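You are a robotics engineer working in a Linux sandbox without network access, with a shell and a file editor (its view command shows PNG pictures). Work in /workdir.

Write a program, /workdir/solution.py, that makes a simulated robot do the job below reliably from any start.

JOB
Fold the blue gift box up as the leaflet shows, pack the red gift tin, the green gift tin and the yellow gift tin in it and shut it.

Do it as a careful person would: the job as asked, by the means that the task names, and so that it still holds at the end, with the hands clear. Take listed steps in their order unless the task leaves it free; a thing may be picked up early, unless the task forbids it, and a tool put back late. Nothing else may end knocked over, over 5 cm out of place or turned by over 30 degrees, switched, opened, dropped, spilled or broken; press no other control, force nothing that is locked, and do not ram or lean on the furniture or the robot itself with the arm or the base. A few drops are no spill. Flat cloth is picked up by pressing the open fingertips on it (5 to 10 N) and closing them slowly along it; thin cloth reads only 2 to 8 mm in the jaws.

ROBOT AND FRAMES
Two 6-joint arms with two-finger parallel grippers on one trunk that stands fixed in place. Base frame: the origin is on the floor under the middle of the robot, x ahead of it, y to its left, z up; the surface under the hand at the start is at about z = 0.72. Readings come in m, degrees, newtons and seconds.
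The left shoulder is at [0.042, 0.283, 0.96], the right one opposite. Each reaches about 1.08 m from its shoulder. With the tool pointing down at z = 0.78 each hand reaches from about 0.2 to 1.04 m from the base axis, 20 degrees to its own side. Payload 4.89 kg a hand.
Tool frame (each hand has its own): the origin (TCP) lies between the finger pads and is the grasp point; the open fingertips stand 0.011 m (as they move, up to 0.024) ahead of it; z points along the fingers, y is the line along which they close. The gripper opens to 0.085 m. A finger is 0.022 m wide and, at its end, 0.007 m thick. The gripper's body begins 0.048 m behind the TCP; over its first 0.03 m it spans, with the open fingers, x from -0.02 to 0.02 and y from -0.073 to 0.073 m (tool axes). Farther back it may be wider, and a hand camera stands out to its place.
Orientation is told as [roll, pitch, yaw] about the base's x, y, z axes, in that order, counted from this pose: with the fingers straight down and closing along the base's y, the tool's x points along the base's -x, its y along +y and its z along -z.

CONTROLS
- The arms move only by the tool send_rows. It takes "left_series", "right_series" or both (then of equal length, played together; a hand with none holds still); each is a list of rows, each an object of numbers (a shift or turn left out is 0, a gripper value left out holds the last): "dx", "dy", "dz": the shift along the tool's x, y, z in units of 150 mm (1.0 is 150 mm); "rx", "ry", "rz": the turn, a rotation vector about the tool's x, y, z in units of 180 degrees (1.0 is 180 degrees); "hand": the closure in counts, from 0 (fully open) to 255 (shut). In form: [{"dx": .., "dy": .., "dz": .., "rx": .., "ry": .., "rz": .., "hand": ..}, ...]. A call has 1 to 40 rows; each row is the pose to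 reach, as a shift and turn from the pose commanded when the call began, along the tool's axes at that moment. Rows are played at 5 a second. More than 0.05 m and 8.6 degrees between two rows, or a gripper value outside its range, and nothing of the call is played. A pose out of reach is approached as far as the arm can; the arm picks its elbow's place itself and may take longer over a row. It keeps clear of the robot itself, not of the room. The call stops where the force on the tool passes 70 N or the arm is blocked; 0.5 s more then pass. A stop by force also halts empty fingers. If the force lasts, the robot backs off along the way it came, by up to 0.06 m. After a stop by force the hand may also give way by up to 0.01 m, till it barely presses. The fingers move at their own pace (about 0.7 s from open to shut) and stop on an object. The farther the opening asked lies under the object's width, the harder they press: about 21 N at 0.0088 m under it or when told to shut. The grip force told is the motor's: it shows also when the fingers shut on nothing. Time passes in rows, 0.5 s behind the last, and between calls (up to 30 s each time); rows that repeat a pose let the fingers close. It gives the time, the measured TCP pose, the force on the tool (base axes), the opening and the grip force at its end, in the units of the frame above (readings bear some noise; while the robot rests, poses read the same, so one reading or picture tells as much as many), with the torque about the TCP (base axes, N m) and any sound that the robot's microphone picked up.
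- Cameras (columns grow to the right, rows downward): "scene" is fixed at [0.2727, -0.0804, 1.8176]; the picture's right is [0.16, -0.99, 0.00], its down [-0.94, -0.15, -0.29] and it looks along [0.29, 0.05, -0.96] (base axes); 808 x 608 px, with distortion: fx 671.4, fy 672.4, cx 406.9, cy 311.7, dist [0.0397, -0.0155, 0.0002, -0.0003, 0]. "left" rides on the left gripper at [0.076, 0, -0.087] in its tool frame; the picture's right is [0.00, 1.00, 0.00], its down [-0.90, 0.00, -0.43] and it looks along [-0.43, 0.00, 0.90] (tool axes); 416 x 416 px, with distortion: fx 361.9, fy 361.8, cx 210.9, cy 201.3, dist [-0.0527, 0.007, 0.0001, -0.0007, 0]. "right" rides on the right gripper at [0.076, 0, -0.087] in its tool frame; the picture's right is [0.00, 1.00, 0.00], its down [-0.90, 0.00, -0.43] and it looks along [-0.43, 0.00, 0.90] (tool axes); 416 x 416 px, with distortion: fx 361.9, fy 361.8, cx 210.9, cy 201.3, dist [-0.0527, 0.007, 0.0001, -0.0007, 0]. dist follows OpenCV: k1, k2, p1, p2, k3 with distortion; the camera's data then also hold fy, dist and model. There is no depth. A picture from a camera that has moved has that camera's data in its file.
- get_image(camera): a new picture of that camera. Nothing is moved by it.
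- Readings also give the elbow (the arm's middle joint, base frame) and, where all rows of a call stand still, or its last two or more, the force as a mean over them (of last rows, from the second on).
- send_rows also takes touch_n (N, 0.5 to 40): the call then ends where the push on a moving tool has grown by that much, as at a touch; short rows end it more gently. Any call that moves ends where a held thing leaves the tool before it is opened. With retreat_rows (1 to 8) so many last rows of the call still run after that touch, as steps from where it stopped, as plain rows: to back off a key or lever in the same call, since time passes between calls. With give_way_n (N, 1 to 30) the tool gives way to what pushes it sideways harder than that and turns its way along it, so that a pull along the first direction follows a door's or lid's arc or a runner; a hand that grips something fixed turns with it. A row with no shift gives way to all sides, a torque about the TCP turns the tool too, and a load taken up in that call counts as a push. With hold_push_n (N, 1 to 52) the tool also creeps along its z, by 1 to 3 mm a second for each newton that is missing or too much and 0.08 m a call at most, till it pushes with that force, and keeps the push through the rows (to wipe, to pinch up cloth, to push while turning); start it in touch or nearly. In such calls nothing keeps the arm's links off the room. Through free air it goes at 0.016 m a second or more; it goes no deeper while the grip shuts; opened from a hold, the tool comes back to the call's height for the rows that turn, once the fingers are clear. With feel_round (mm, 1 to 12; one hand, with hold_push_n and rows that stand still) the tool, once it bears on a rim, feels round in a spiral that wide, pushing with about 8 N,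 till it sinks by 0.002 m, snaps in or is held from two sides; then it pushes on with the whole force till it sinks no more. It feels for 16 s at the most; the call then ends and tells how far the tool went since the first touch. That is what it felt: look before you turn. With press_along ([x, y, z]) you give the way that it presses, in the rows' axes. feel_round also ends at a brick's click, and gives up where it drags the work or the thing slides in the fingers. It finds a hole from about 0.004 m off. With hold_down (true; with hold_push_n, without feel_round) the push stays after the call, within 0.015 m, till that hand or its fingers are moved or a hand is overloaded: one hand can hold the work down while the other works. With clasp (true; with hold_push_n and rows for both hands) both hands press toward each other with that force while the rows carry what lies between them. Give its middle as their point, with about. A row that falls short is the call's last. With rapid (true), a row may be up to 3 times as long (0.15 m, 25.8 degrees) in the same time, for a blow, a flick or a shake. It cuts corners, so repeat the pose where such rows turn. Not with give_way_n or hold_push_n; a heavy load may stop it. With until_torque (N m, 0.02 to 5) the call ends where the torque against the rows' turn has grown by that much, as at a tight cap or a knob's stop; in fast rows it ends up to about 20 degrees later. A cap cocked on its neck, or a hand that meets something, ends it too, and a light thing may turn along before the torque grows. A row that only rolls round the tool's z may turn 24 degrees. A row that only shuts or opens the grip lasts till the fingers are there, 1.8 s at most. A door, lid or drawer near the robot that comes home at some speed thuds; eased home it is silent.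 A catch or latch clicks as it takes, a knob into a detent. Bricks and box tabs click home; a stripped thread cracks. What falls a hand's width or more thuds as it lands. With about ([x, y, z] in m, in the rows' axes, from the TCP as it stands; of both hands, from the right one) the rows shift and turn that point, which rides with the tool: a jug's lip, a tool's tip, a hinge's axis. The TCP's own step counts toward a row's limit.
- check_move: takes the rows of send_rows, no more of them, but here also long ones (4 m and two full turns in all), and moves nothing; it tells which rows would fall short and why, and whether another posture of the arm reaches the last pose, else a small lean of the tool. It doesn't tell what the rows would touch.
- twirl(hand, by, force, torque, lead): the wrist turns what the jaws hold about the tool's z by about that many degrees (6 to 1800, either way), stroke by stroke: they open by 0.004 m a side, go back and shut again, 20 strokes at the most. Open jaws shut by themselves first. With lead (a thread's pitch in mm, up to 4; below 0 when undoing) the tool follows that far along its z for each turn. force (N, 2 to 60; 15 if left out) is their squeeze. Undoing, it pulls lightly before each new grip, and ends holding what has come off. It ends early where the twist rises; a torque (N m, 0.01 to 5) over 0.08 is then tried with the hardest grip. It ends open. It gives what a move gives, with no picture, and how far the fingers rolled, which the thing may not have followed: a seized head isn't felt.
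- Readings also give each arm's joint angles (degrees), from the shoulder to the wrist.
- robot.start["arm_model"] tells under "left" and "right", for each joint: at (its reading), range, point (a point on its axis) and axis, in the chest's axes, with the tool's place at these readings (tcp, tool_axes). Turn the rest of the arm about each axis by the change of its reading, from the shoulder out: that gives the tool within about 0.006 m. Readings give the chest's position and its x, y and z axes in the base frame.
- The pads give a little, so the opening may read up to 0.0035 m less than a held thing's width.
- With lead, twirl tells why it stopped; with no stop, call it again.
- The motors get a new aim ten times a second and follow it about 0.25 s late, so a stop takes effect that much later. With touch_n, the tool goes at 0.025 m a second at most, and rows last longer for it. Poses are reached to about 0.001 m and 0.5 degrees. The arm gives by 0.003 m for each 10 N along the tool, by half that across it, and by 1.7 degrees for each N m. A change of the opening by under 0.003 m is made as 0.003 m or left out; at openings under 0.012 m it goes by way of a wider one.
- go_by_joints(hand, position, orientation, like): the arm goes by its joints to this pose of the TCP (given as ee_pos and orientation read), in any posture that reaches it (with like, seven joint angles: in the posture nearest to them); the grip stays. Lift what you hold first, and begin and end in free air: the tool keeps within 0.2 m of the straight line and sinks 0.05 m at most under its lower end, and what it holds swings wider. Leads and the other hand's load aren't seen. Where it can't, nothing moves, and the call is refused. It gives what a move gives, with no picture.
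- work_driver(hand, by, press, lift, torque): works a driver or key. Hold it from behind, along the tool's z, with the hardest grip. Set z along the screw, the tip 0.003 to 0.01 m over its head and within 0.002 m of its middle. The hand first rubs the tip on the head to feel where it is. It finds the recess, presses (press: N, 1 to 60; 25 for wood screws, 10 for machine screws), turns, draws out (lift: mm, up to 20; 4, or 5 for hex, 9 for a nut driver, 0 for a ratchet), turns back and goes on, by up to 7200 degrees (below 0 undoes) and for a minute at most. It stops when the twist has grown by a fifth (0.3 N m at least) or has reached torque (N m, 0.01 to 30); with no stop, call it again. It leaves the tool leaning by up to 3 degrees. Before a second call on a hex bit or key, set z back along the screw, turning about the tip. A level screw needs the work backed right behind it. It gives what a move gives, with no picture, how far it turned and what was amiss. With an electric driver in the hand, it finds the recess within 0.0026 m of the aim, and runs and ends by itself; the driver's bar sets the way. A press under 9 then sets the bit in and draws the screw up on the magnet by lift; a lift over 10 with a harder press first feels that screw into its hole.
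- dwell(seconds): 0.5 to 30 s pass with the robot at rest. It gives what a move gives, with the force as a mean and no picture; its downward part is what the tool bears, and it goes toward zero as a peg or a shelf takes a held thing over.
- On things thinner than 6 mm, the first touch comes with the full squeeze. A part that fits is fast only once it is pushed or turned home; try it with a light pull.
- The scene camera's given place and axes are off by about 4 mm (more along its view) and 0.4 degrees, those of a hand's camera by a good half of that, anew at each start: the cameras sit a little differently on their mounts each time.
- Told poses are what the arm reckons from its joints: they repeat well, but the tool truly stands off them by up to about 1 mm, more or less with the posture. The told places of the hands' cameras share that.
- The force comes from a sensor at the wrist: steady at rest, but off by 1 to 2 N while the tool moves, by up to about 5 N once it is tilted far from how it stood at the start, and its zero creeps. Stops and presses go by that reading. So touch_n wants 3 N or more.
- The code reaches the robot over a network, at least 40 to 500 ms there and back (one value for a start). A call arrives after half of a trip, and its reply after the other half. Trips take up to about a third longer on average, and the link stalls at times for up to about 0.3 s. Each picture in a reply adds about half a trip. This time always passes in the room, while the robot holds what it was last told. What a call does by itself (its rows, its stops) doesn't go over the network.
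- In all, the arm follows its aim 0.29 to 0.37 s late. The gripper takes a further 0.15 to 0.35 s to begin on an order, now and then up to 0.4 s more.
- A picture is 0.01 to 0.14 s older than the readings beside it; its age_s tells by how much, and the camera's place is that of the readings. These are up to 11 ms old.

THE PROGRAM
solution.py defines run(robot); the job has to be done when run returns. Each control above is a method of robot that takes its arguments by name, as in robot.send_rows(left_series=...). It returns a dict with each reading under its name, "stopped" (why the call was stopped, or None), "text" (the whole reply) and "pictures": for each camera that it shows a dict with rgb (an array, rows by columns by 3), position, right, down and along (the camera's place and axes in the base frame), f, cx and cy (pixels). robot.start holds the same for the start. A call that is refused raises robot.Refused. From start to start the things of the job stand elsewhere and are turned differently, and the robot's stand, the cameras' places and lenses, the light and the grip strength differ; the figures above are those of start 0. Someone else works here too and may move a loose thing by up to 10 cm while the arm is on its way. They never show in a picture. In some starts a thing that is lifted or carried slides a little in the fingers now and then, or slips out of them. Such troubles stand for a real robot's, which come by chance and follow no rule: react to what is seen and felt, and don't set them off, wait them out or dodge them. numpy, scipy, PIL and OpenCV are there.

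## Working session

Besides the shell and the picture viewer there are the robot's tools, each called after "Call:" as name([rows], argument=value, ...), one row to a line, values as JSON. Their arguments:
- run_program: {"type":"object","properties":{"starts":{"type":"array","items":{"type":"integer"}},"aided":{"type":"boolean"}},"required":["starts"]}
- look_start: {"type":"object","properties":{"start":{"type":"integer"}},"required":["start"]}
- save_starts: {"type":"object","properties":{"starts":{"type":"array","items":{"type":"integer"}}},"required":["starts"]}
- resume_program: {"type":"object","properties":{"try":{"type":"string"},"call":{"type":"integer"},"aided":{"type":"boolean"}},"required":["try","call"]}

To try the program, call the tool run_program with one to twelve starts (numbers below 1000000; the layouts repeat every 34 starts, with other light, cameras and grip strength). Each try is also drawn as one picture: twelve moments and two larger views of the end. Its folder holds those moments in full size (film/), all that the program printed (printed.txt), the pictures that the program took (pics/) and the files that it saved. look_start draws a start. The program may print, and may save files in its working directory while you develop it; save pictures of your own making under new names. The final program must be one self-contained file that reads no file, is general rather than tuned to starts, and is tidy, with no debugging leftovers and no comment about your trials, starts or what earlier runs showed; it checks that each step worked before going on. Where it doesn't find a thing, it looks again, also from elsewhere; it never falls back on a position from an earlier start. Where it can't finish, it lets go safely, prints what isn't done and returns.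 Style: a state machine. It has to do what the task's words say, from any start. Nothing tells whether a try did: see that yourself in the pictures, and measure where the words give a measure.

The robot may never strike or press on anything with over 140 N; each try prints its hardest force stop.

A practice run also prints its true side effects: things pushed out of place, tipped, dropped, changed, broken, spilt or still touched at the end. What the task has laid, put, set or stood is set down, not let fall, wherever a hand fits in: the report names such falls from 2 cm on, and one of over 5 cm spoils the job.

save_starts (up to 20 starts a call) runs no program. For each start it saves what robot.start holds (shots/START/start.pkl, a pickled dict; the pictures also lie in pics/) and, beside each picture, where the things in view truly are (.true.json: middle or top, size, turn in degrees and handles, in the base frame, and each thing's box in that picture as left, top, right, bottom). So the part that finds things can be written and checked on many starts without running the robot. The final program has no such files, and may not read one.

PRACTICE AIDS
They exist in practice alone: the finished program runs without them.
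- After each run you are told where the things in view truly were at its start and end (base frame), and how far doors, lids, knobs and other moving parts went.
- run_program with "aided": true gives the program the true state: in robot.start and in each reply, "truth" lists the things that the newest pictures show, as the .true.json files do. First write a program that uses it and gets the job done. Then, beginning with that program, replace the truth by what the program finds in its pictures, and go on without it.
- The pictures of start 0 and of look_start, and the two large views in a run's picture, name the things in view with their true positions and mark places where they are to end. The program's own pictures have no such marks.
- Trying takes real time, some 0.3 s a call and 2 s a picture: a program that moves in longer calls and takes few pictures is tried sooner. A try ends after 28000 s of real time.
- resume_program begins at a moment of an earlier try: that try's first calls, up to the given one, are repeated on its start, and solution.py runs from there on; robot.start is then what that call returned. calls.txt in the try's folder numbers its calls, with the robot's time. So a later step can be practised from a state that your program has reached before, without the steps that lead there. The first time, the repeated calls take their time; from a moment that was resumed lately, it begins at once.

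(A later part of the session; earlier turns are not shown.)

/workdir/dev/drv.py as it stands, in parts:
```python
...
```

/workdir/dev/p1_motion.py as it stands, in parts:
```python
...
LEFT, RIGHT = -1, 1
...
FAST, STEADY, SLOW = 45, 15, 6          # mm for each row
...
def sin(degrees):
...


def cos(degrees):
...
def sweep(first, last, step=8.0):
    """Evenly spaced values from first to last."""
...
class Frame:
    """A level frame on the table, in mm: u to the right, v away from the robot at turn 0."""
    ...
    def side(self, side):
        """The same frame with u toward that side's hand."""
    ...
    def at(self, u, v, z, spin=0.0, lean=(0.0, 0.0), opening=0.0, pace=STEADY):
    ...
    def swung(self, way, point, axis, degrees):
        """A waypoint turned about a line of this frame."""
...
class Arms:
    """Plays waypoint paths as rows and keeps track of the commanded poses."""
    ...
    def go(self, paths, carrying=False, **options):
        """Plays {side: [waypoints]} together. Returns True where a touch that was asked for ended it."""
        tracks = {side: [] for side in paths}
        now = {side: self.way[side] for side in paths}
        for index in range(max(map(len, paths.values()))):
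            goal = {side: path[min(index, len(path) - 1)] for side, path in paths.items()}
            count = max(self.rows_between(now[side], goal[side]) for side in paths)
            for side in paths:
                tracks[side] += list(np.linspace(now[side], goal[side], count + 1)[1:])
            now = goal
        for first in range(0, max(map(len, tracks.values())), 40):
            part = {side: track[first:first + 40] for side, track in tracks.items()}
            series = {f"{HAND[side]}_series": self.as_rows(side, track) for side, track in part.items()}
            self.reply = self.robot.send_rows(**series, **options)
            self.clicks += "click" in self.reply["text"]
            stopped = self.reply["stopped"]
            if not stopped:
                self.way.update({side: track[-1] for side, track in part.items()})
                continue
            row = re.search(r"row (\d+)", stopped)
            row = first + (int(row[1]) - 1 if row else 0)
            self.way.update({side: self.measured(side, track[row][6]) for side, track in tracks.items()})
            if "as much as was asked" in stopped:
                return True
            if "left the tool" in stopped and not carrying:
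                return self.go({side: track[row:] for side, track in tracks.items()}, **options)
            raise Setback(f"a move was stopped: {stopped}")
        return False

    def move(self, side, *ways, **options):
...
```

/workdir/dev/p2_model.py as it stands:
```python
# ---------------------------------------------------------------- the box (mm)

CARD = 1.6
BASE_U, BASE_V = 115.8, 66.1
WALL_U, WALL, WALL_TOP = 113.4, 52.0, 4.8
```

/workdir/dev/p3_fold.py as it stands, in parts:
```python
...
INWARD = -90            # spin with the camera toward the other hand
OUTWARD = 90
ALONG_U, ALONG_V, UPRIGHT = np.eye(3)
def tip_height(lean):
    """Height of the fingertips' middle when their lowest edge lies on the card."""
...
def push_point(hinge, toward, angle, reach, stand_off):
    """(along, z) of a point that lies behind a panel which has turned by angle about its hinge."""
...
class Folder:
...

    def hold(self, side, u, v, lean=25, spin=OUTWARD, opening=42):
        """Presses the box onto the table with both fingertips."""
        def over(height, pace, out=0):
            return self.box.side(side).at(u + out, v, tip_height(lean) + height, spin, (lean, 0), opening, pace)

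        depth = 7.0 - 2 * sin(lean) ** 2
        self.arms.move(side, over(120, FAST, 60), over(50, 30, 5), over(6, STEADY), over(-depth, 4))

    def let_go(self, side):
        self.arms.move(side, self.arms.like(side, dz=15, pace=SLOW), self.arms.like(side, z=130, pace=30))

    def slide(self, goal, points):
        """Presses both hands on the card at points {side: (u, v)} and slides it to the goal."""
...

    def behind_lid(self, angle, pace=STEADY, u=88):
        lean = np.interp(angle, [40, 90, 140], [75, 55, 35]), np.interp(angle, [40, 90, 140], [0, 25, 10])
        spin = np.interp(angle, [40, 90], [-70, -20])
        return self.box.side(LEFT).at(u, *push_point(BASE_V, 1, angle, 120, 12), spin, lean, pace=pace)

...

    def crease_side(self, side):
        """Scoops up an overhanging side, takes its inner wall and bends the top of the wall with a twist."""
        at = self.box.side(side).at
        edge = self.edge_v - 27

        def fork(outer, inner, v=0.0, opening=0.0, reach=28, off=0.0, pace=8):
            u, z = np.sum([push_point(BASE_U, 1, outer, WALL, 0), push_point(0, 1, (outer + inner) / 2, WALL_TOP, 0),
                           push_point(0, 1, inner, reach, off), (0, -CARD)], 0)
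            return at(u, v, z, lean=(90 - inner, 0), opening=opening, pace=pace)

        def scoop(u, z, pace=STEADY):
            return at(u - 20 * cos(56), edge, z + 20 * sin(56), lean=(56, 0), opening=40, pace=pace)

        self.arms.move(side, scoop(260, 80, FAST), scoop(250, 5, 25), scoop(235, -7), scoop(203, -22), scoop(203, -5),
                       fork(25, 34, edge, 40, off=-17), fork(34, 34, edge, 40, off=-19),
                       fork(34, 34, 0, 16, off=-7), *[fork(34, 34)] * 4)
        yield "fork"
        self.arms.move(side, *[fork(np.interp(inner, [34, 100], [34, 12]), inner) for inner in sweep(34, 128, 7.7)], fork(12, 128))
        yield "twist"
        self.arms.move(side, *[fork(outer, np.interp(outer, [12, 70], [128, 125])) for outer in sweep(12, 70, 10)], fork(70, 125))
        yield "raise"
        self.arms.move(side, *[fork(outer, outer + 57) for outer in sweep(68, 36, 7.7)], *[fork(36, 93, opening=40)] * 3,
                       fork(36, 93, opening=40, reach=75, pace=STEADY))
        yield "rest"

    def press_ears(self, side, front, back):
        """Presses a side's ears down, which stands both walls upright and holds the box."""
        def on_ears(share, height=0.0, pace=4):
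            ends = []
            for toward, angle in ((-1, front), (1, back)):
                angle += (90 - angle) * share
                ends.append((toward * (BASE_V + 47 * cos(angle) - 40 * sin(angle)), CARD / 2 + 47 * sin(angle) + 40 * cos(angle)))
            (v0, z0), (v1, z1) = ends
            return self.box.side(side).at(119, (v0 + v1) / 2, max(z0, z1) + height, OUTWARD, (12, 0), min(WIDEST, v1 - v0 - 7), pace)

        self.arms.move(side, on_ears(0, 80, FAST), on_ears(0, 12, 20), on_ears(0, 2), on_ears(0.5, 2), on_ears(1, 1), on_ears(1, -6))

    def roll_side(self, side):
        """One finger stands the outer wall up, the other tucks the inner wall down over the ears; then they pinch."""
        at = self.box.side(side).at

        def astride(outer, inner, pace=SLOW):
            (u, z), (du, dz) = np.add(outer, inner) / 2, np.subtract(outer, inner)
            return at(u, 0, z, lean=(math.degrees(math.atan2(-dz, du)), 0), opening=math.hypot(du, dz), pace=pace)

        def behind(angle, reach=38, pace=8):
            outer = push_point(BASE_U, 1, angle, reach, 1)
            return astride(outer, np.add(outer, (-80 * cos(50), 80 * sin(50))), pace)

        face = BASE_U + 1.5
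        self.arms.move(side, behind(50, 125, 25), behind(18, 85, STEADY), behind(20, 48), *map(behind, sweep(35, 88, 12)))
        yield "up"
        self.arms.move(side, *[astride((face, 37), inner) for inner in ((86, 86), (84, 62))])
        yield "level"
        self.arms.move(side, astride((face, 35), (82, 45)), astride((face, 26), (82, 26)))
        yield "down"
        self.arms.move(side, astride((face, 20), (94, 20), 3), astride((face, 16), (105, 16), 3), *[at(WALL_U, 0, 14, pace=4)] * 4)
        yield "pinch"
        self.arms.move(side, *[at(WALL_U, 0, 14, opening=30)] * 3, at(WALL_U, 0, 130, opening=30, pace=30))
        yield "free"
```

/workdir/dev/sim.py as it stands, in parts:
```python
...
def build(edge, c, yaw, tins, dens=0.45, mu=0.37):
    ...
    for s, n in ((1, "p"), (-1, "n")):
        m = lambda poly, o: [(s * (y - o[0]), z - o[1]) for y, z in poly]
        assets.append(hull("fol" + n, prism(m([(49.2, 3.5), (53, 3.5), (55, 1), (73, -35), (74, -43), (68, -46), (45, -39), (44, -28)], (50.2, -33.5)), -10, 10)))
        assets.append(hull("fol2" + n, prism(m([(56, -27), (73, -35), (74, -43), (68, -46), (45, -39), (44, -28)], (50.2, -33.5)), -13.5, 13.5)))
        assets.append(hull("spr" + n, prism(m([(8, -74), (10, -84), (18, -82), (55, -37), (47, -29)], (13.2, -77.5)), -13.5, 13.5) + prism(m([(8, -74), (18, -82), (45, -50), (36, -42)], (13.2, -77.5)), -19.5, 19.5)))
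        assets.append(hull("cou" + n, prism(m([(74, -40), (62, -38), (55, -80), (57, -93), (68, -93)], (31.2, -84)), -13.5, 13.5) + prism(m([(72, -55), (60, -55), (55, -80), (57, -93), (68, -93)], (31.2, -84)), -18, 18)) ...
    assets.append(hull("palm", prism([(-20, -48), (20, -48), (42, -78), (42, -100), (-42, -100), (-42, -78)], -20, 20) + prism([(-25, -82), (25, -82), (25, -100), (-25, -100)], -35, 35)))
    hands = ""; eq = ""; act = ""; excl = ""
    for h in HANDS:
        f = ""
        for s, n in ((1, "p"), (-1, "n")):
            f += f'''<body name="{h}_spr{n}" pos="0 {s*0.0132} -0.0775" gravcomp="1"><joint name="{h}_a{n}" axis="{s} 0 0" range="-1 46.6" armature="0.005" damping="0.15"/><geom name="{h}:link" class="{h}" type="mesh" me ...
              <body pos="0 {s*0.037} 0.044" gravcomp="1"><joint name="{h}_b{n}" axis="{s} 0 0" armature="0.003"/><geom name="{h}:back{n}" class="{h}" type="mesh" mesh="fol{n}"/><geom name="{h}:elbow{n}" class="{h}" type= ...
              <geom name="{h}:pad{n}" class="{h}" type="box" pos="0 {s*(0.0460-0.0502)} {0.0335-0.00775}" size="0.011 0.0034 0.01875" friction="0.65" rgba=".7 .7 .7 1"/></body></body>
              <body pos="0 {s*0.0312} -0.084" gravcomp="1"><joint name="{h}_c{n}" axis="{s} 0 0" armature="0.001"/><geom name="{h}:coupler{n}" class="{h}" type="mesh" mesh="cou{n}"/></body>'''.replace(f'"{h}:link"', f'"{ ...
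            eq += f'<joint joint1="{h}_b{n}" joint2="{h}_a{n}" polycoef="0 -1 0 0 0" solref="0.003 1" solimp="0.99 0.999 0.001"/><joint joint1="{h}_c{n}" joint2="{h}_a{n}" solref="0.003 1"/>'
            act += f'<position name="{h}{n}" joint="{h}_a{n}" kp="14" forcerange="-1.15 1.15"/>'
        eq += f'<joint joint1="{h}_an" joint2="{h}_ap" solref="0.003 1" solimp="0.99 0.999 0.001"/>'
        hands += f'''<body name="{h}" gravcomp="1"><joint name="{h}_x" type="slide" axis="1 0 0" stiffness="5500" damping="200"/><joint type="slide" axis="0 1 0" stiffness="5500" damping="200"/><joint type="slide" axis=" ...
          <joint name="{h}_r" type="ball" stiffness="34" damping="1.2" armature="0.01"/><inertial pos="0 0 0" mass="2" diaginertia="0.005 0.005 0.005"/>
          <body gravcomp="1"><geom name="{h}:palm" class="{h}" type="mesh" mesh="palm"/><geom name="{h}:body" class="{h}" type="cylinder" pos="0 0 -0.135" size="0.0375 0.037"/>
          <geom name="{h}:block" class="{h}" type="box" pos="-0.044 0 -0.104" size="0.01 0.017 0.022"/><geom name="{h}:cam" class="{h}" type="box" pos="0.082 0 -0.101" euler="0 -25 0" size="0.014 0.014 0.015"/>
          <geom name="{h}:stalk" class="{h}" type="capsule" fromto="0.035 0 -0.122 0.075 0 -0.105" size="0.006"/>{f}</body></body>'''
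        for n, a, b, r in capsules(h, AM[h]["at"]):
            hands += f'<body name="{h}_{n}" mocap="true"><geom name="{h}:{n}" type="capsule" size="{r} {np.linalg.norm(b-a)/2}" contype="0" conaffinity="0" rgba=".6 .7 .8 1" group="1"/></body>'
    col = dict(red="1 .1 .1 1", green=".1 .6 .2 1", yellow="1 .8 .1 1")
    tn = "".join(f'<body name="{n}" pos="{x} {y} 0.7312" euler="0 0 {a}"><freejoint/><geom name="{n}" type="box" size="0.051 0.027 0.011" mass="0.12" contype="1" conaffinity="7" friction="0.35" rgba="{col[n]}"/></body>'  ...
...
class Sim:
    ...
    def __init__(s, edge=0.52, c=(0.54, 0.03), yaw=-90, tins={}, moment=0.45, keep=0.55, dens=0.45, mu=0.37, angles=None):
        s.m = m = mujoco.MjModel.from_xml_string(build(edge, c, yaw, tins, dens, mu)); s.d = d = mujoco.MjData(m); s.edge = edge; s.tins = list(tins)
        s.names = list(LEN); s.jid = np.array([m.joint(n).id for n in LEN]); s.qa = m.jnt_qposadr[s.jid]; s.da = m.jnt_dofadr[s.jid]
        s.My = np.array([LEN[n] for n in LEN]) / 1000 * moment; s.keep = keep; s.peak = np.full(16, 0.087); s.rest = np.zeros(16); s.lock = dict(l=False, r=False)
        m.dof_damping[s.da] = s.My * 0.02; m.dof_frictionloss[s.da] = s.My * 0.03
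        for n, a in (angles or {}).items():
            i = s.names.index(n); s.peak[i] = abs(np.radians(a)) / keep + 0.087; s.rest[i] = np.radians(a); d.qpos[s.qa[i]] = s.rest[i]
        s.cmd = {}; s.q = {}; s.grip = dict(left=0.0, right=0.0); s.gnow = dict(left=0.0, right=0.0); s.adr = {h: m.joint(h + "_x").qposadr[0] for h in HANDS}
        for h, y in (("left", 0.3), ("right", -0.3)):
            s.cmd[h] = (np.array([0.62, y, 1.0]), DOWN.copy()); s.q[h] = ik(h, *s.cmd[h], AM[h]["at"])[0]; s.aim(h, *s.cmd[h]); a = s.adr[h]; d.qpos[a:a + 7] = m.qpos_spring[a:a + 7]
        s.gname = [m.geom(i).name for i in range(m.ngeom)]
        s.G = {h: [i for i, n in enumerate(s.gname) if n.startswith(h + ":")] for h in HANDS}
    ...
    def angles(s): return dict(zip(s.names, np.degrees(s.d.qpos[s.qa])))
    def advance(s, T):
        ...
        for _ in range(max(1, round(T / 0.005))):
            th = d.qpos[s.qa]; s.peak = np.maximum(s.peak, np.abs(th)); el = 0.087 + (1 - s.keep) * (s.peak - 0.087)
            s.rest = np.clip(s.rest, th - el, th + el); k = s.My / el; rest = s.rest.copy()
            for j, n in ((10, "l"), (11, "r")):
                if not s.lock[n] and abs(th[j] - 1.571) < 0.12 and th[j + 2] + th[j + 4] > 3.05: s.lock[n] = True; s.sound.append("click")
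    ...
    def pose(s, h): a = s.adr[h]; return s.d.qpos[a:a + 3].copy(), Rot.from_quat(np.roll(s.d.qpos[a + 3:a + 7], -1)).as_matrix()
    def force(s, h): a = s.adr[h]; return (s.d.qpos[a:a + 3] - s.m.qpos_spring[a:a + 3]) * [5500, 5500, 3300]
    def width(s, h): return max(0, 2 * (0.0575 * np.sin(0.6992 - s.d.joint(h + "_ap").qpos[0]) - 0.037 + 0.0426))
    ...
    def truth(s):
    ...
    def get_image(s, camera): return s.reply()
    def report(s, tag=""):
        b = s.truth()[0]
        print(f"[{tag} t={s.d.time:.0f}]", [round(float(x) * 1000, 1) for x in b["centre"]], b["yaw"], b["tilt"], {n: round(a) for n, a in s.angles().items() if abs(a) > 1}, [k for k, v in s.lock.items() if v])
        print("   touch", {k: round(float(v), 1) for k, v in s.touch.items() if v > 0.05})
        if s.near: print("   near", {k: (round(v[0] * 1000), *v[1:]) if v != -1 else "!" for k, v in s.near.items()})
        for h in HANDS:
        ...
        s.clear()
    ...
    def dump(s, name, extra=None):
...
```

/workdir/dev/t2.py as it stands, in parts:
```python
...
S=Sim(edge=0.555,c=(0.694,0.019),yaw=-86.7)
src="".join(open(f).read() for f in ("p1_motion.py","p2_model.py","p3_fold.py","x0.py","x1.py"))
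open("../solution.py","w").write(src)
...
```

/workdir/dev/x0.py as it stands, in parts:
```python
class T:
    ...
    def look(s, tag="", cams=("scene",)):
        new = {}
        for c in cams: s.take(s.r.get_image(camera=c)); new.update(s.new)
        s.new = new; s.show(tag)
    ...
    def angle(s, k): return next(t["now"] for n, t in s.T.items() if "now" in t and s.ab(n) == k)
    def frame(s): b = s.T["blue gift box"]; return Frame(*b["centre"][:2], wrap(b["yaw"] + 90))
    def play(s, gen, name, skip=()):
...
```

Call:
resume_program(try="runs/011_start31", call=11, aided=true)

```text
start 31: the program ran to its end; ended at 180 s after 52 calls; force stops 0; side effects: none; picture: runs/012_start31/film.png
truly, at the start (base frame, m): blue gift box middle [0.694, 0.019, 0.721], turned -87.0 degrees; red gift tin middle [0.671, -0.384, 0.731], turned 179.0 degrees; blue gift box inside top [0.698, 0.02, 0.722], turned -87.0 degrees; green gift tin middle [0.825, -0.295, 0.731], turned -81.0 degrees; yellow gift tin middle [0.856, 0.404, 0.731], turned 53.0 degrees; blue gift box right front ear middle [0.61, -0.127, 0.721], turned to -0.0 degrees (shut 90.0, open 0.0); blue gift box left inner wall middle [0.685, 0.217, 0.721], turned to 0.0 degrees (shut 90.0, open 0.0); blue gift box right inner wall middle [0.703, -0.179, 0.721], turned to 0.0 degrees (shut 90.0, open 0.0); blue gift box left wall top middle [0.686, 0.189, 0.721], turned to 0.0 degrees (shut 90.0, open 0.0); blue gift box right wall top middle [0.701, -0.151, 0.721], turned to 0.0 degrees (shut 90.0, open 0.0); blue gift box left outer wall middle [0.687, 0.161, 0.721], turned to 0.0 degrees (shut 90.0, open 0.0); blue gift box right outer wall middle [0.7, -0.122,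 0.721], turned to 0.0 degrees (shut 90.0, open 0.0); blue gift box left front ear middle [0.597, 0.158, 0.721], turned to -0.0 degrees (shut 90.0, open 0.0); blue gift box left back ear middle [0.778, 0.166, 0.721], turned to 0.0 degrees (shut 90.0, open 0.0); blue gift box front wall middle [0.602, 0.015, 0.721], turned to 0.0 degrees (shut 90.0, open 0.0); blue gift box right back ear middle [0.791, -0.119, 0.721], turned to 0.0 degrees (shut 90.0, open 0.0)
truly, at the end (base frame, m): blue gift box middle [0.577, 0.009, 0.721], turned -90.0 degrees; red gift tin middle [0.671, -0.384, 0.731], turned 179.0 degrees; blue gift box inside top [0.581, 0.009, 0.722], turned -90.0 degrees; green gift tin middle [0.825, -0.295, 0.731], turned -81.0 degrees; yellow gift tin middle [0.856, 0.404, 0.731], turned 53.0 degrees; blue gift box right inner wall middle [0.577, -0.164, 0.778], turned to -44.4 degrees (shut 90.0, open 0.0); blue gift box right wall top middle [0.577, -0.145, 0.758], turned to 44.0 degrees (shut 90.0, open 0.0); blue gift box left lid wing middle [0.696, 0.136, 0.829], turned to 8.2 degrees (shut 90.0, open 0.0); blue gift box left back ear middle [0.629, 0.13, 0.756], turned to 74.9 degrees (shut 90.0, open 0.0); blue gift box left front ear middle [0.528, 0.129, 0.754], turned to 76.3 degrees (shut 90.0, open 0.0); blue gift box right front ear middle [0.528, -0.112, 0.754], turned to 74.5 degrees (shut 90.0, open 0.0); blue gift box right back ear middle [0.629, -0.112, 0.756], turned to 75.4 degrees (shut 90.0, open 0.0); blue gift box right lid wing middle [0.699, -0.118, 0.828], turned to 0.0 degrees (shut 90.0, open 0.0); blue gift box right outer wall middle [0.577, -0.126, 0.739], turned to 42.3 degrees (shut 90.0, open 0.0); blue gift box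 left outer wall middle [0.577, 0.151, 0.721], turned to 0.9 degrees (shut 90.0, open 0.0); blue gift box left wall top middle [0.577, 0.179, 0.722], turned to 0.1 degrees (shut 90.0, open 0.0)
truly, parts that move: blue gift box right front ear turns from 90 (shut) to 0 (open) degrees: -0 at the start, -0 to 143.2 on the way, 74.5 at the end; blue gift box left inner wall turns from 90 (shut) to 0 (open) degrees: 0 at the start, 0 to 0 on the way, -0 at the end; blue gift box right inner wall turns from 90 (shut) to 0 (open) degrees: 0 at the start, -44.4 to 94.5 on the way, -44.4 at the end; blue gift box left wall top turns from 90 (shut) to 0 (open) degrees: 0 at the start, 0 to 0.1 on the way, 0.1 at the end; blue gift box right wall top turns from 90 (shut) to 0 (open) degrees: 0 at the start, 0 to 44 on the way, 44 at the end; blue gift box left outer wall turns from 90 (shut) to 0 (open) degrees: 0 at the start, 0 to 4.5 on the way, 0.9 at the end; blue gift box right outer wall turns from 90 (shut) to 0 (open) degrees: 0 at the start, 0 to 70.4 on the way, 42.3 at the end; blue gift box left front ear turns from 90 (shut) to 0 (open) degrees: -0 at the start, -0 to 144.3 on the way, 76.3 at the end
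01]
start t=35 ([0.574, 0.0, 0.721], -90.0, 0) llw=13 bw=46 F [3 5 2] [-1  0 -1] clicks 0
back:over t=50 ([0.572, -0.001, 0.721], -89.0, 0) llw=12 lid=6 F [1 2 2] [-4 -1 15] clicks 0
back:rest t=60 ([0.572, -0.002, 0.721], -89.0, 0) bw=63 F [1 1 0] [-1  0 -1] clicks 0
front:over t=76 ([0.577, -0.001, 0.721], -91.0, 0) fw=131 bw=62 F [-1  0  2] [ 0  0 12] clicks 0
front:rest t=79 ([0.577, -0.001, 0.721], -91.0, 0) bw=62 fw=68 F [ 1  0 -1] [ 0  0 12] clicks 0
lfe:over t=87 ([0.577, -0.001, 0.721], -91.0, 0) lfe=144 bw=62 fw=65 F [1 3 2] [ 1  2 13] clicks 0
lfe:rest t=90 ([0.577, -0.001, 0.721], -91.0, 0) bw=62 fw=64 F [1 2 1] [ 0  1 13] clicks 0
lbe:rest t=101 ([0.577, -0.001, 0.721], -91.0, 0) bw=57 fw=64 llw=12 F [1 2 2] [ 0  1 13] clicks 0
rfe:rest t=121 ([0.576, -0.001, 0.721], -91.0, 0) lbe=75 lfe=76 bw=57 fw=64 llw=12 F [ 0  3 16] [-1 -1 -1] clicks 0
rbe:rest t=132 ([0.576, -0.001, 0.721], -91.0, 0) lbe=75 lfe=76 bw=57 fw=64 llw=12 F [ 0  2 16] [-1  0 -1] clicks 0
crease:fork t=140 ([0.577, -0.001, 0.721], -91.0, 0) lbe=75 row=34 lfe=76 bw=57 rfe=74 rbe=75 fw=64 F [ 1  2 16] [-1 -3  0] clicks 0
crease:twist t=144 ([0.577, -0.001, 0.721], -91.0, 0) riw=94 row=14 rwt=20 rfe=74 rbe=75 lbe=75 lfe=76 bw=57 fw=64 F [ 1  1 16] [-1 -3  3] clicks 0
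crease:raise t=148 ([0.577, -0.001, 0.721], -91.0, 0) riw=46 rwt=9 lbe=75 row=70 rfe=80 rbe=78 lfe=76 bw=57 fw=64 F [ 1  2 16] [ 1 -1  3] clicks 0
crease:rest t=152 ([0.577, -0.001, 0.721], -91.0, 0) lbe=75 riw=49 lfe=76 bw=57 rwt=8 fw=64 rfe=74 rbe=75 row=34 F [ 1  2 16] [0 0 0] clicks 0
pressed t=160 ([0.577, -0.001, 0.721], -91.0, 0) lbe=74 lfe=75 llw=6 riw=49 rwt=8 rfe=74 rbe=79 F [0 1 7] [0 0 0] clicks 0
roll:up t=166 ([0.577, 0.021, 0.73], -91.0, 4) riw=41 rwt=2 row=36 rfe=82 rbe=86 lbe=104 lfe=103 low=4 llw=8 F [0 1 6] [-1 -3 -2] clicks 0
roll:level t=168 ([0.577, 0.028, 0.726], -90.0, 2) riw=38 rwt=5 row=42 lbe=112 lfe=110 rfe=84 rbe=86 low=2 llw=8 F [0 0 6] [-1 -1 -1] clicks 0
roll:down t=170 ([0.577, 0.03, 0.721], -90.0, 0) rwt=6 riw=39 row=54 rfe=85 rbe=87 lbe=113 lfe=112 llw=8 F [ 0 -1  5] [ 0 -1  1] clicks 0
roll:pinch t=173 ([0.578, 0.02, 0.721], -90.0, 0) rwt=9 riw=28 row=62 rbe=87 rfe=86 lfe=100 lbe=102 llw=8 F [0 0 5] [ 1 10 28] clicks 0
roll:free t=177 ([0.577, 0.009, 0.721], -90.0, 0) lbe=90 lfe=89 llw=8 riw=-44 rwt=44 rfe=83 rbe=82 row=42 F [0 1 4] [0 0 0] clicks 0
end t=180 ([0.577, 0.009, 0.721], -90.0, 0) riw=-44 rwt=44 llw=8 lbe=75 lfe=76 rfe=74 rbe=75 row=42 lid=-1 F [0 0 0] [0 0 0] clicks 0
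```

```bash
cd /workdir; cat runs/012_start31/calls.txt | tr '\n' ';' | sed 's/send_rows/s/g; s/get_image/IMG/g'; ls runs/012_start31 runs/012_start31/pics | tr '\n' ' '; cat > dev/crop.py <<'EOF'
import sys,cv2,numpy as np
out,cols,sc=sys.argv[1],int(sys.argv[2]),float(sys.argv[3]); x0,y0,x1,y1=map(int,sys.argv[4].split(','))
ims=[]
for f in sys.argv[5:]:
    im=cv2.resize(cv2.imread(f)[y0:y1,x0:x1],None,fx=sc,fy=sc,interpolation=cv2.INTER_CUBIC)
    im=(255*(im/255.)**0.7).astype(np.uint8)
    cv2.putText(im,f.split('/')[-1][:-4],(4,14),0,0.5,(0,255,255),1); ims.append(im)
ims+=[0*ims[0]]*(-len(ims)%cols)
cv2.imwrite(out,np.vstack([np.hstack(ims[i:i+cols]) for i in range(0,len(ims),cols)]))
EOF
python dev/crop.py v/a.png 3 1.25 100,230,460,580 $(ls runs/012_start31/pics/*scene.png | sed -n '3p;11p;15p;16p;17p;22p')
```

```text
1 7.5 s s;2 8.0 s IMG;3 12.5 s s;4 18.9 s s;5 20.8 s s;6 21.0 s IMG;7 23.6 s s;8 28.0 s s;9 28.2 s IMG;10 31.9 s s;11 33.4 s s;12 35.4 s s;13 35.6 s IMG;14 43.1 s s;15 49.5 s s;16 49.8 s IMG;17 57.1 s s;18 59.5 s s;19 59.7 s IMG;20 67.4 s s;21 71.7 s s;22 75.9 s s;23 76.1 s IMG;24 79.2 s s;25 79.4 s IMG;26 86.9 s s;27 87.2 s IMG;28 90.5 s s;29 90.7 s IMG;30 97.6 s s;31 101.0 s s;32 101.4 s IMG;33 103.7 s s;34 109.7 s s;35 118.1 s s;36 121.3 s s;37 121.5 s IMG;38 128.4 s s;39 131.9 s s;40 132.1 s IMG;41 139.6 s s;42 139.8 s IMG;43 143.8 s s;44 144.0 s IMG;45 147.7 s s;46 147.9 s IMG;47 152.5 s s;48 152.7 s IMG;49 155.0 s s;50 159.6 s s;51 159.8 s IMG;52 165.5 s s;53 165.7 s IMG;54 167.9 s s;55 168.1 s IMG;56 170.3 s s;57 170.5 s IMG;58 173.4 s s;59 173.6 s IMG;60 177.4 s s;61 177.6 s IMG;62 179.8 s s;63 180.0 s IMG;runs/012_start31: calls.txt film film.png pics printed.txt solution.py  runs/012_start31/pics: 018_scene.json 018_scene.png 023_scene.json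 023_scene.png 027_scene.json 027_scene.png 033_scene.json 033_scene.png 035_scene.json 035_scene.png 038_scene.json 038_scene.png 040_scene.json 040_scene.png 044_scene.json 044_scene.png 051_scene.json 051_scene.png 055_scene.json 055_scene.png 058_scene.json 058_scene.png 060_scene.json 060_scene.png 062_scene.json 062_scene.png 064_scene.json 064_scene.png 067_scene.json 067_scene.png 069_scene.json 069_scene.png 071_scene.json 071_scene.png 073_scene.json 073_scene.png 075_scene.json 075_scene.png 077_scene.json 077_scene.png 079_scene.json 079_scene.png 
```

View /workdir/v/a.png

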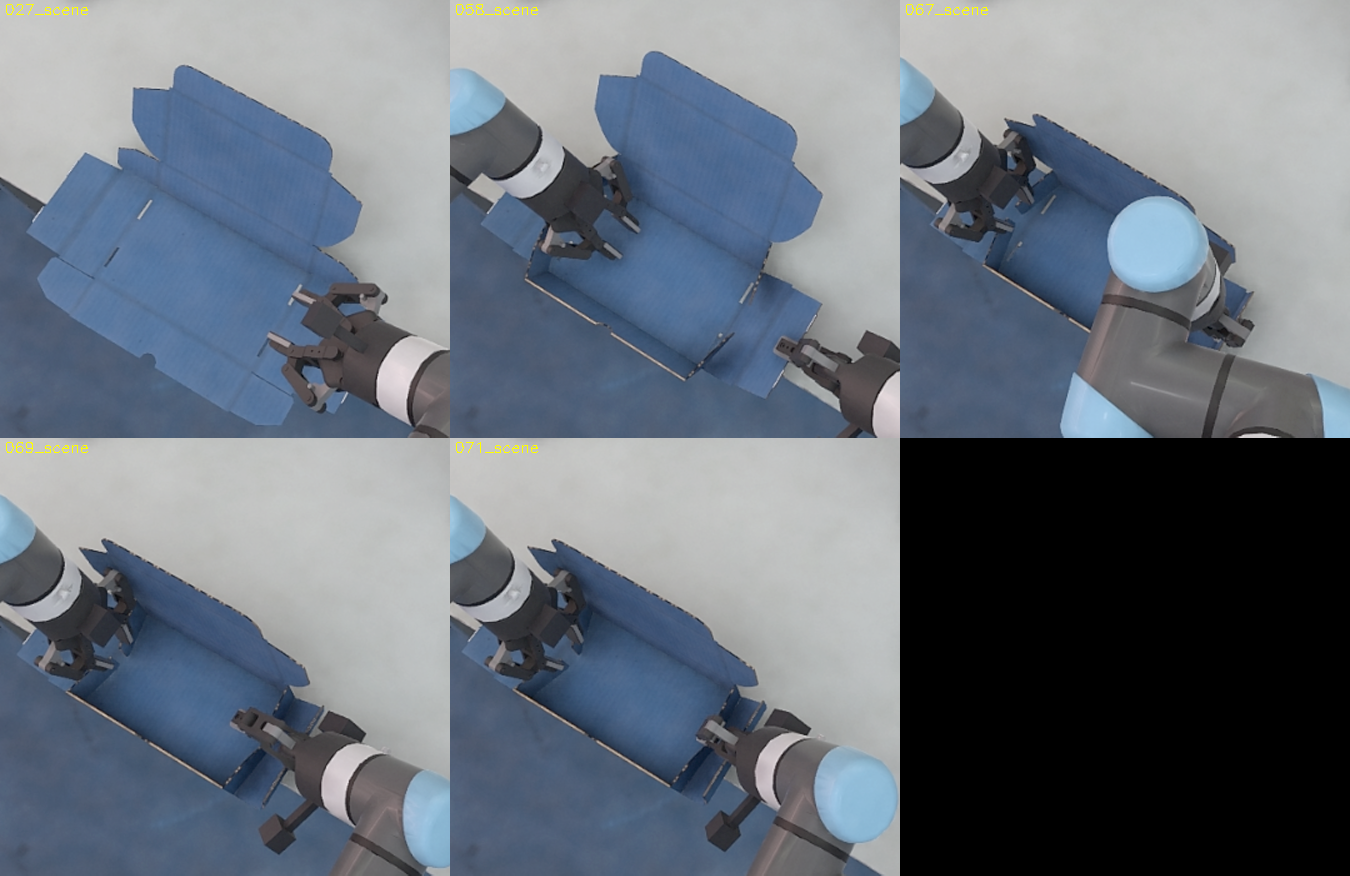

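```bash
cd /workdir/dev; python - <<'EOF'
s=open('p3_fold.py').read()
s=s.replace('''        self.arms.move(side, *[astride((face, 37), inner) for inner in ((86, 86), (84, 62))])
        yield "level"
''','''        self.arms.move(side, *[astride((face, 37), inner) for inner in ((86, 86), (84, 62))])
        yield "level"
        self.arms.move(side, astride((face, 36), (83, 54)))
        yield "level2"
        self.arms.move(side, astride((face, 35), (82, 47)))
        yield "level3"
''')
open('p3_fold.py','w').write(s)
EOF
cat > x1.py <<'EOF'


def run(robot):
    A = Arms(robot); t = T(robot, A); EDGE = 0.555
    F = Folder(A, None, -28)
    def sync(): F.box = t.frame(); F.edge_v = (EDGE - F.box.origin[0]) * 1000
    t.look("start"); sync()
    try:
        for tag in F.roll_side(RIGHT): t.look(tag, ("scene", "left", "right"))
    except Setback as e: print(e); t.look("setback", ("scene", "left", "right"))
EOF
cat p1_motion.py p2_model.py p3_fold.py x0.py x1.py > ../solution.py
```

```text
(no output)
```

Call:
resume_program(try="runs/012_start31", call=48, aided=true)

```text
start 31: the program ran to its end; ended at 184 s after 29 calls; force stops 0; side effects: tin gift is still touched; picture: runs/013_start31/film.png
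truly, at the start (base frame, m): blue gift box middle [0.694, 0.019, 0.721], turned -87.0 degrees; red gift tin middle [0.671, -0.384, 0.731], turned 179.0 degrees; blue gift box inside top [0.698, 0.02, 0.722], turned -87.0 degrees; green gift tin middle [0.825, -0.295, 0.731], turned -81.0 degrees; yellow gift tin middle [0.856, 0.404, 0.731], turned 53.0 degrees; blue gift box right front ear middle [0.61, -0.127, 0.721], turned to -0.0 degrees (shut 90.0, open 0.0); blue gift box left inner wall middle [0.685, 0.217, 0.721], turned to 0.0 degrees (shut 90.0, open 0.0); blue gift box right inner wall middle [0.703, -0.179, 0.721], turned to 0.0 degrees (shut 90.0, open 0.0); blue gift box left wall top middle [0.686, 0.189, 0.721], turned to 0.0 degrees (shut 90.0, open 0.0); blue gift box right wall top middle [0.701, -0.151, 0.721], turned to 0.0 degrees (shut 90.0, open 0.0); blue gift box left outer wall middle [0.687, 0.161, 0.721], turned to 0.0 degrees (shut 90.0, open 0.0); blue gift box right outer wall middle [0.7, -0.122, 0.721], turned to 0.0 degrees (shut 90.0, open 0.0); blue gift box left front ear middle [0.597, 0.158, 0.721], turned to -0.0 degrees (shut 90.0, open 0.0); blue gift box left back ear middle [0.778, 0.166, 0.721], turned to 0.0 degrees (shut 90.0, open 0.0); blue gift box front wall middle [0.602, 0.015, 0.721], turned to 0.0 degrees (shut 90.0, open 0.0); blue gift box right back ear middle [0.791, -0.119, 0.721], turned to 0.0 degrees (shut 90.0, open 0.0)
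truly, at the end (base frame, m): blue gift box middle [0.578, -0.003, 0.721], turned -90.0 degrees; red gift tin middle [0.671, -0.384, 0.731], turned 179.0 degrees; blue gift box inside top [0.582, -0.003, 0.722], turned -90.0 degrees; green gift tin middle [0.825, -0.295, 0.731], turned -81.0 degrees; yellow gift tin middle [0.856, 0.404, 0.731], turned 53.0 degrees; blue gift box left back ear middle [0.631, 0.118, 0.756], turned to 74.7 degrees (shut 90.0, open 0.0); blue gift box left front ear middle [0.53, 0.118, 0.754], turned to 76.1 degrees (shut 90.0, open 0.0); blue gift box left outer wall middle [0.579, 0.139, 0.721], turned to 0.3 degrees (shut 90.0, open 0.0); blue gift box right inner wall middle [0.576, -0.138, 0.793], turned to 49.2 degrees (shut 90.0, open 0.0); blue gift box back wall middle [0.655, -0.004, 0.744], turned to 63.0 degrees (shut 90.0, open 0.0); blue gift box front wall middle [0.502, -0.002, 0.745], turned to 68.7 degrees (shut 90.0, open 0.0); blue gift box left wall top middle [0.579, 0.167, 0.721], turned to 0.1 degrees (shut 90.0, open 0.0); blue gift box right front ear middle [0.528, -0.123, 0.754], turned to 75.4 degrees (shut 90.0, open 0.0); blue gift box right back ear middle [0.628, -0.124, 0.756], turned to 76.0 degrees (shut 90.0, open 0.0); blue gift box right lid wing middle [0.697, -0.131, 0.828], turned to 0.0 degrees (shut 90.0, open 0.0); blue gift box right outer wall middle [0.577, -0.133, 0.743], turned to 57.6 degrees (shut 90.0, open 0.0)
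truly, parts that move: blue gift box right front ear turns from 90 (shut) to 0 (open) degrees: -0 at the start, -0 to 143.2 on the way, 75.4 at the end; blue gift box left inner wall turns from 90 (shut) to 0 (open) degrees: 0 at the start, 0 to 0 on the way, -0 at the end; blue gift box right inner wall turns from 90 (shut) to 0 (open) degrees: 0 at the start, -0.4 to 94.5 on the way, 49.2 at the end; blue gift box left wall top turns from 90 (shut) to 0 (open) degrees: 0 at the start, 0 to 0.1 on the way, 0.1 at the end; blue gift box right wall top turns from 90 (shut) to 0 (open) degrees: 0 at the start, 0 to 20.2 on the way, 8 at the end; blue gift box left outer wall turns from 90 (shut) to 0 (open) degrees: 0 at the start, 0 to 0.3 on the way, 0.3 at the end; blue gift box right outer wall turns from 90 (shut) to 0 (open) degrees: 0 at the start, 0 to 102.4 on the way, 57.6 at the end; blue gift box left front ear turns from 90 (shut) to 0 (open) degrees: -0 at the start, -0 to 144.3 on the way, 76.1 at the end
start t=153 ([0.577, -0.001, 0.721], -91.0, 0) lbe=75 riw=49 lfe=76 bw=57 rwt=8 fw=64 rfe=74 rbe=75 row=34 F [ 1  2 16] [0 0 0] clicks 0
up t=159 ([0.577, -0.001, 0.721], -91.0, 0) riw=46 rwt=7 row=86 rfe=90 rbe=93 lbe=75 lfe=76 bw=57 fw=64 F [ 0  2 16] [-1 -3 -2] clicks 0
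level t=162 ([0.577, -0.001, 0.721], -91.0, 0) rwt=8 riw=59 row=95 rfe=110 rbe=114 lbe=75 lfe=76 bw=59 fw=66 F [ 1  2 16] [-1  1  6] clicks 0
level2 t=165 ([0.577, -0.001, 0.721], -91.0, 0) rwt=8 riw=63 row=98 rfe=117 rbe=122 lbe=75 lfe=76 bw=61 fw=68 F [ 1  2 16] [-1  4 12] clicks 0
level3 t=167 ([0.578, -0.002, 0.721], -91.0, 0) rwt=9 riw=65 row=102 rfe=126 rbe=132 lbe=75 lfe=76 bw=65 fw=72 F [ 1  1 16] [-2  7 18] clicks 0
down t=170 ([0.578, -0.003, 0.721], -91.0, 0) rwt=9 riw=68 row=97 rfe=116 rbe=124 lbe=75 lfe=76 bw=64 fw=71 F [ 0 -1 16] [ 0 -1  8] clicks 0
pinch t=174 ([0.578, -0.003, 0.721], -91.0, 0) rwt=9 row=96 riw=71 rfe=115 rbe=124 lbe=75 lfe=76 bw=64 fw=71 F [ 0 -1 16] [ 1  6 12] clicks 0
free t=183 ([0.578, -0.003, 0.721], -90.0, 0) lbe=75 lfe=76 riw=49 bw=63 fw=69 rwt=8 rfe=75 rbe=76 row=58 F [ 1 -1 16] [0 0 0] clicks 0
```

```bash
cd /workdir/dev; python - <<'EOF'
s=open('sim.py').read()
a=s.index("            th = d.qpos[s.qa]; s.peak"); b=s.index("            for j, n in ((10")
s=s[:a]+'''            th = d.qpos[s.qa]; el = 0.19 * s.keep + (1 - s.keep) * np.maximum(np.abs(th), 0.19)
            s.rest = np.clip(s.rest, th - el, th + el); x = np.abs(th - s.rest) + 1e-6; k = s.My * 0.75 * np.minimum(x / 0.19, 1 + 0.25 * (x - 0.19)) / x; rest = s.rest.copy()
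'''+s[b:]
s=s.replace("m.dof_frictionloss[s.da] = s.My * 0.03","m.dof_frictionloss[s.da] = s.My * 0.15; m.dof_solimp[s.da] = [0.999, 0.9999, 0.001, 0.5, 2]")
s=s.replace('stiffness="3300" damping="150"','stiffness="2500" damping="130"').replace("[5500, 5500, 3300]","[5500, 5500, 2500]")
open('sim.py','w').write(s)

s=open('p3_fold.py').read()
a=s.index("    def hold("); b=s.index("    def let_go(")
s=s[:a]+'''    def hold(self, side, u, v, lean=22, spin=INWARD, opening=0.0):
        """Presses the box onto the table with the fingertips."""
        def over(height, pace, out=0):
            return self.box.side(side).at(u + out, v, tip_height(lean) + height, spin, (lean, 0), opening, pace)

        self.arms.move(side, over(130, FAST, 40), over(65, 30, 5), over(8, 20), over(-8, 5))

'''+s[b:]
a=s.index("    def behind_lid("); b=s.index("    def crease_side(")
s=s[:a]+'''    def behind_lid(self, angle, pace=STEADY, more_u=0):
        u, reach, stand_off, spin, *lean = (np.interp(angle, [40, 90, 130, 160], column) for column in (
            [88, 88, 65, 55], [120, 115, 85, 66], [12, 10, 6, 4], [-70, -20, 0, 0], [75, 55, 25, 12], [0, 25, 20, 0]))
        return self.box.side(LEFT).at(u + more_u, *push_point(BASE_V, 1, angle, reach, stand_off), spin, lean, pace=pace)

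    def raise_back(self):
        """Rocks the base over the table's edge so that the lid rises, gets a finger under it and stands it up."""
        arms, behind = self.arms, self.behind_lid
        self.hold(RIGHT, 65, self.edge_v, 30, OUTWARD, 42)
        flat = arms.way[RIGHT]
        rock = [self.box.side(RIGHT).swung(flat, (0, self.edge_v, 0), ALONG_U, angle) for angle in sweep(0, 26, 4)]
        start = behind(38, 30, 100)
        arms.go({RIGHT: [flat, *rock], LEFT: [start + [0, 0, 0.08, 0, 0, 0, 0, 15], start]})
        arms.move(LEFT, behind(38, 25))
        yield "rocked"
        arms.move(RIGHT, *rock[::-1])
        arms.move(LEFT, *map(behind, sweep(38, 102)), behind(102))
        yield "102"
        arms.move(LEFT, *[behind(angle, 25) for angle in sweep(102, 36)])
        self.let_go(RIGHT)
        yield "rest"

    def fold_back(self):
        """Overfolds the back wall so that it springs back to nearly upright."""
        arms, behind = self.arms, self.behind_lid
        self.hold(RIGHT, 156, self.edge_v, 52, INWARD, 36)
        arms.move(LEFT, *map(behind, sweep(38, 163)), behind(163))
        yield "over"
        arms.move(LEFT, *[behind(angle, 25) for angle in sweep(163, 66, 12)], behind(66, 30, 150),
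                  self.box.side(LEFT).at(250, -60, 150, lean=(20, -20), pace=FAST))
        self.let_go(RIGHT)
        yield "rest"

    def fold_front(self):
        """Lifts the overhanging front wall from below and overfolds it."""
        def tip(v, z, lean=33, pace=STEADY):
            return self.box.side(LEFT).at(60, v - 11 * cos(lean), z - 11 * sin(lean), lean=(0, -lean), pace=pace)

        def behind(angle, pace=8, reach=40):
            return tip(*push_point(-BASE_V, -1, angle, reach, CARD / 2), np.interp(angle, [70, 160], [33, 15]), pace)

        self.hold(RIGHT, 65, 18, 15, 0)
        self.arms.move(LEFT, tip(-128, 90, 20, FAST), tip(-130, 0, 25, 25), tip(-116, -32, 30), tip(-104, -32), tip(-104, -12, pace=7))
        yield "under"
        self.arms.move(LEFT, *map(behind, sweep(0, 162, 12)), behind(162))
        yield "over"
        self.arms.move(LEFT, *[behind(angle, STEADY) for angle in sweep(162, 70, 18)], behind(70, STEADY, 100))
        yield "rest"

    def fold_ear(self, side, toward, wall_angle):
        """Sweeps the ear of the front (toward = -1) or back (1) wall far in, so that it springs back to square."""
        up = np.array([0, toward * cos(wall_angle), sin(wall_angle)])
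        inward = np.array([0, -toward * sin(wall_angle), cos(wall_angle)])
        root = np.array([WALL_U, toward * BASE_V, CARD / 2]) + 26 * up

        def behind(angle, pace=12, reach=44, lift=0):
            along, normal = cos(angle) * ALONG_U + sin(angle) * inward, cos(angle) * inward - sin(angle) * ALONG_U
            stand_off = 11 * abs(cos(angle)) + 6 * abs(sin(angle))
            return self.box.side(side).at(*root + reach * along - stand_off * normal + lift * UPRIGHT,
                                          lean=(42, -toward * np.interp(angle, [40, 130], [0, 16])), pace=pace)

        self.arms.move(side, behind(0, FAST, 150, 80), behind(-35, 30, 110, 40), behind(-60, 25, 75), behind(-60, STEADY),
                       *map(behind, sweep(-40, 163, 15)), behind(163))
        yield "over"
        self.arms.move(side, *[behind(angle, 20) for angle in sweep(163, 65, 25)], behind(50, 25, 65, 20),
                       behind(25, 30, 130, 70))
        yield "rest"

'''+s[b:]
a=s.index("    def press_ears("); b=s.index("    def roll_side(")
s=s[:a]+s[b:]
open('p3_fold.py','w').write(s)
EOF
cat > x1.py <<'EOF'


def run(robot):
    A = Arms(robot); t = T(robot, A); EDGE = 0.555
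    F = Folder(A, t.frame() if "blue gift box" in t.T else None, -28); ALL = ("scene", "left", "right")
    def sync(): F.box = t.frame(); F.edge_v = (EDGE - F.box.origin[0]) * 1000
    if robot.start["time"] < 1:
        F.slide(Frame(EDGE + 0.018, 0.0, 0), {LEFT: (-140, 30), RIGHT: (140, 30)}); t.look("slid"); sync()
        t.play(F.raise_back(), "raise"); sync()
    else: A.way[LEFT][6] = 0; t.look("start"); sync()
    try:
        for tag in F.fold_back(): t.look("back " + tag, ALL)
        sync(); t.play(F.fold_front(), "front", ["under"]); sync()
        fw, bw = t.angle("fw") - 2, t.angle("bw") - 2
        t.play(F.fold_ear(LEFT, -1, fw), "lfe"); t.play(F.fold_ear(LEFT, 1, bw), "lbe")
        F.let_go(RIGHT); F.hold(LEFT, 62, -3)
        t.play(F.fold_ear(RIGHT, -1, fw), "rfe", ["over"]); t.play(F.fold_ear(RIGHT, 1, bw), "rbe", ["over"]); sync()
        t.play(F.crease_side(RIGHT), "crease"); sync()
        for tag in F.roll_side(RIGHT): t.look(tag, ALL)
        F.let_go(LEFT); F.hold(RIGHT, 58, -3); t.look("swapped"); sync()
        t.play(F.crease_side(LEFT), "crease", ["fork", "raise"]); sync()
        for tag in F.roll_side(LEFT): t.look(tag)
        F.let_go(RIGHT); t.look("end", ALL)
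    except Setback as e: print(e); t.look("setback", ALL)
EOF
cat > t2.py <<'EOF'
from drv import *
S=Sim(edge=0.555,c=(0.694,0.019),yaw=-86.7)
src="".join(open(f).read() for f in ("p1_motion.py","p2_model.py","p3_fold.py","x0.py","x1.py"))
open("../solution.py","w").write(src)
H={}; exec(src,H); H["T"].show=lambda s,tag: (S.report(tag), setattr(S,"A",s.A))
H["run"](S); S.dump("folded",S.A.way)
EOF
python - <<'EOF'
s=open('/workdir/dev/sim.py').read()
a=s.index("    def report("); b=s.index("        for h in HANDS:\n            r = s.qr[h]")
s=s[:a]+'''    def report(s, tag=""):
        b = s.truth()[0]; A = {n: round(a) for n, a in s.angles().items()}; old = getattr(s, "old", {}); now = dict(A, x=round(b["centre"][0] * 1000), y=round(b["centre"][1] * 1000), yaw=round(b["yaw"]), tilt=round(b["tilt"]), lock="".join(k for k, v in s.lock.items() if v)); s.old = now
        print(f"[{tag} {s.d.time:.0f}s]", " ".join(f"{k}={v}" for k, v in now.items() if v != old.get(k, 0)), "|", " ".join(f"{k}={v:.1f}" for k, v in s.touch.items() if v > 0.05 and not (k.endswith("pad>base") and v < 30)))
        if s.near: print("   near", {k: (round(v[0] * 1000), *v[1:]) if v != -1 else "!" for k, v in s.near.items()})
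'''+s[b:]
open('/workdir/dev/sim.py','w').write(s)
EOF
time python t2.py
```

```text
[slid 8s] x=576 yaw=-90 lock= | l:pad>low=20.6 r:pad>row=20.7
[raise:rocked 19s] bw=-3 lid=-3 llw=4 x=581 y=-7 yaw=-96 tilt=26 | l:pad>llw=6.9 l:elbown>llw=15.9
[raise:102 25s] bw=83 lid=32 llw=9 x=572 y=-6 yaw=-90 tilt=0 | r:pad>base=31.3 l:elbown>llw=2.0 l:pad>llw=2.3 l:back>llw=1.8 l:pad>lid=13.3 r:couplern>lid=14.3
   near {'arm-card': (1, 'right:w3', 'rlw', 24.6)}
[raise:rest 31s] bw=44 lid=11 x=573 | l:pad>lid=9.6 r:couplern>lid=9.7 l:back>lid=0.6 l:back>llw=0.2 l:couplerp>llw=1.1
   near {'arm-card': (1, 'right:w3', 'rlw', 25.5)}
[back over 44s] bw=146 lid=34 lbe=-10 rbe=-10 rwt=1 x=564 yaw=-86 | r:pad>row=19.4 l:couplerp>llw=0.9 l:back>lid=0.9 l:back>llw=0.1 l:pad>lid=18.3 l:pad>bw=0.5
[back rest 53s] bw=74 lid=14 lbe=0 rbe=-1 llw=8 rwt=0 x=559 y=-5 yaw=-85 | l:pad>bw=0.3 l:pad>lid=18.1 r:pad>row=19.3
[front:over 68s] fw=156 lid=13 lfe=-73 rfe=-73 rbe=0 x=561 yaw=-86 | l:pad>fw=24.1
   near {'room': (37, 'left:w2', 'bar', 61.4)}
[front:rest 70s] fw=81 lfe=-35 rfe=-35 | l:pad>fw=5.8
[lfe:over 78s] fw=80 lfe=160 | l:back>lfe=0.4 l:pad>lfe=0.7
[lfe:rest 81s] fw=79 lfe=84 | l:pad>lfe=0.4
[lbe:over 88s] fw=80 lfe=83 rfe=-34 lbe=160 | l:back>lbe=0.4 l:pad>lbe=0.8
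   near {'arm-card': (20, 'right:w3', 'rlw', 86.9)}
[lbe:rest 91s] bw=73 lbe=83 | l:pad>lbe=0.8
[rfe:rest 109s] bw=74 lfe=82 rfe=83 lbe=82 | r:back>rfe=0.5 r:pad>rfe=0.7
[rbe:rest 119s] bw=73 rfe=82 rbe=83 | r:back>rbe=0.5 r:pad>rbe=0.7
a move was stopped: right: the force on the tool passed its limit
[setback 121s] bw=74 | r:pad>table=84.2
   near {'table': (0, 'right:couplern', 'table', 120.5)}
real	0m20.214s
user	0m19.974s
sys	0m0.119s
```

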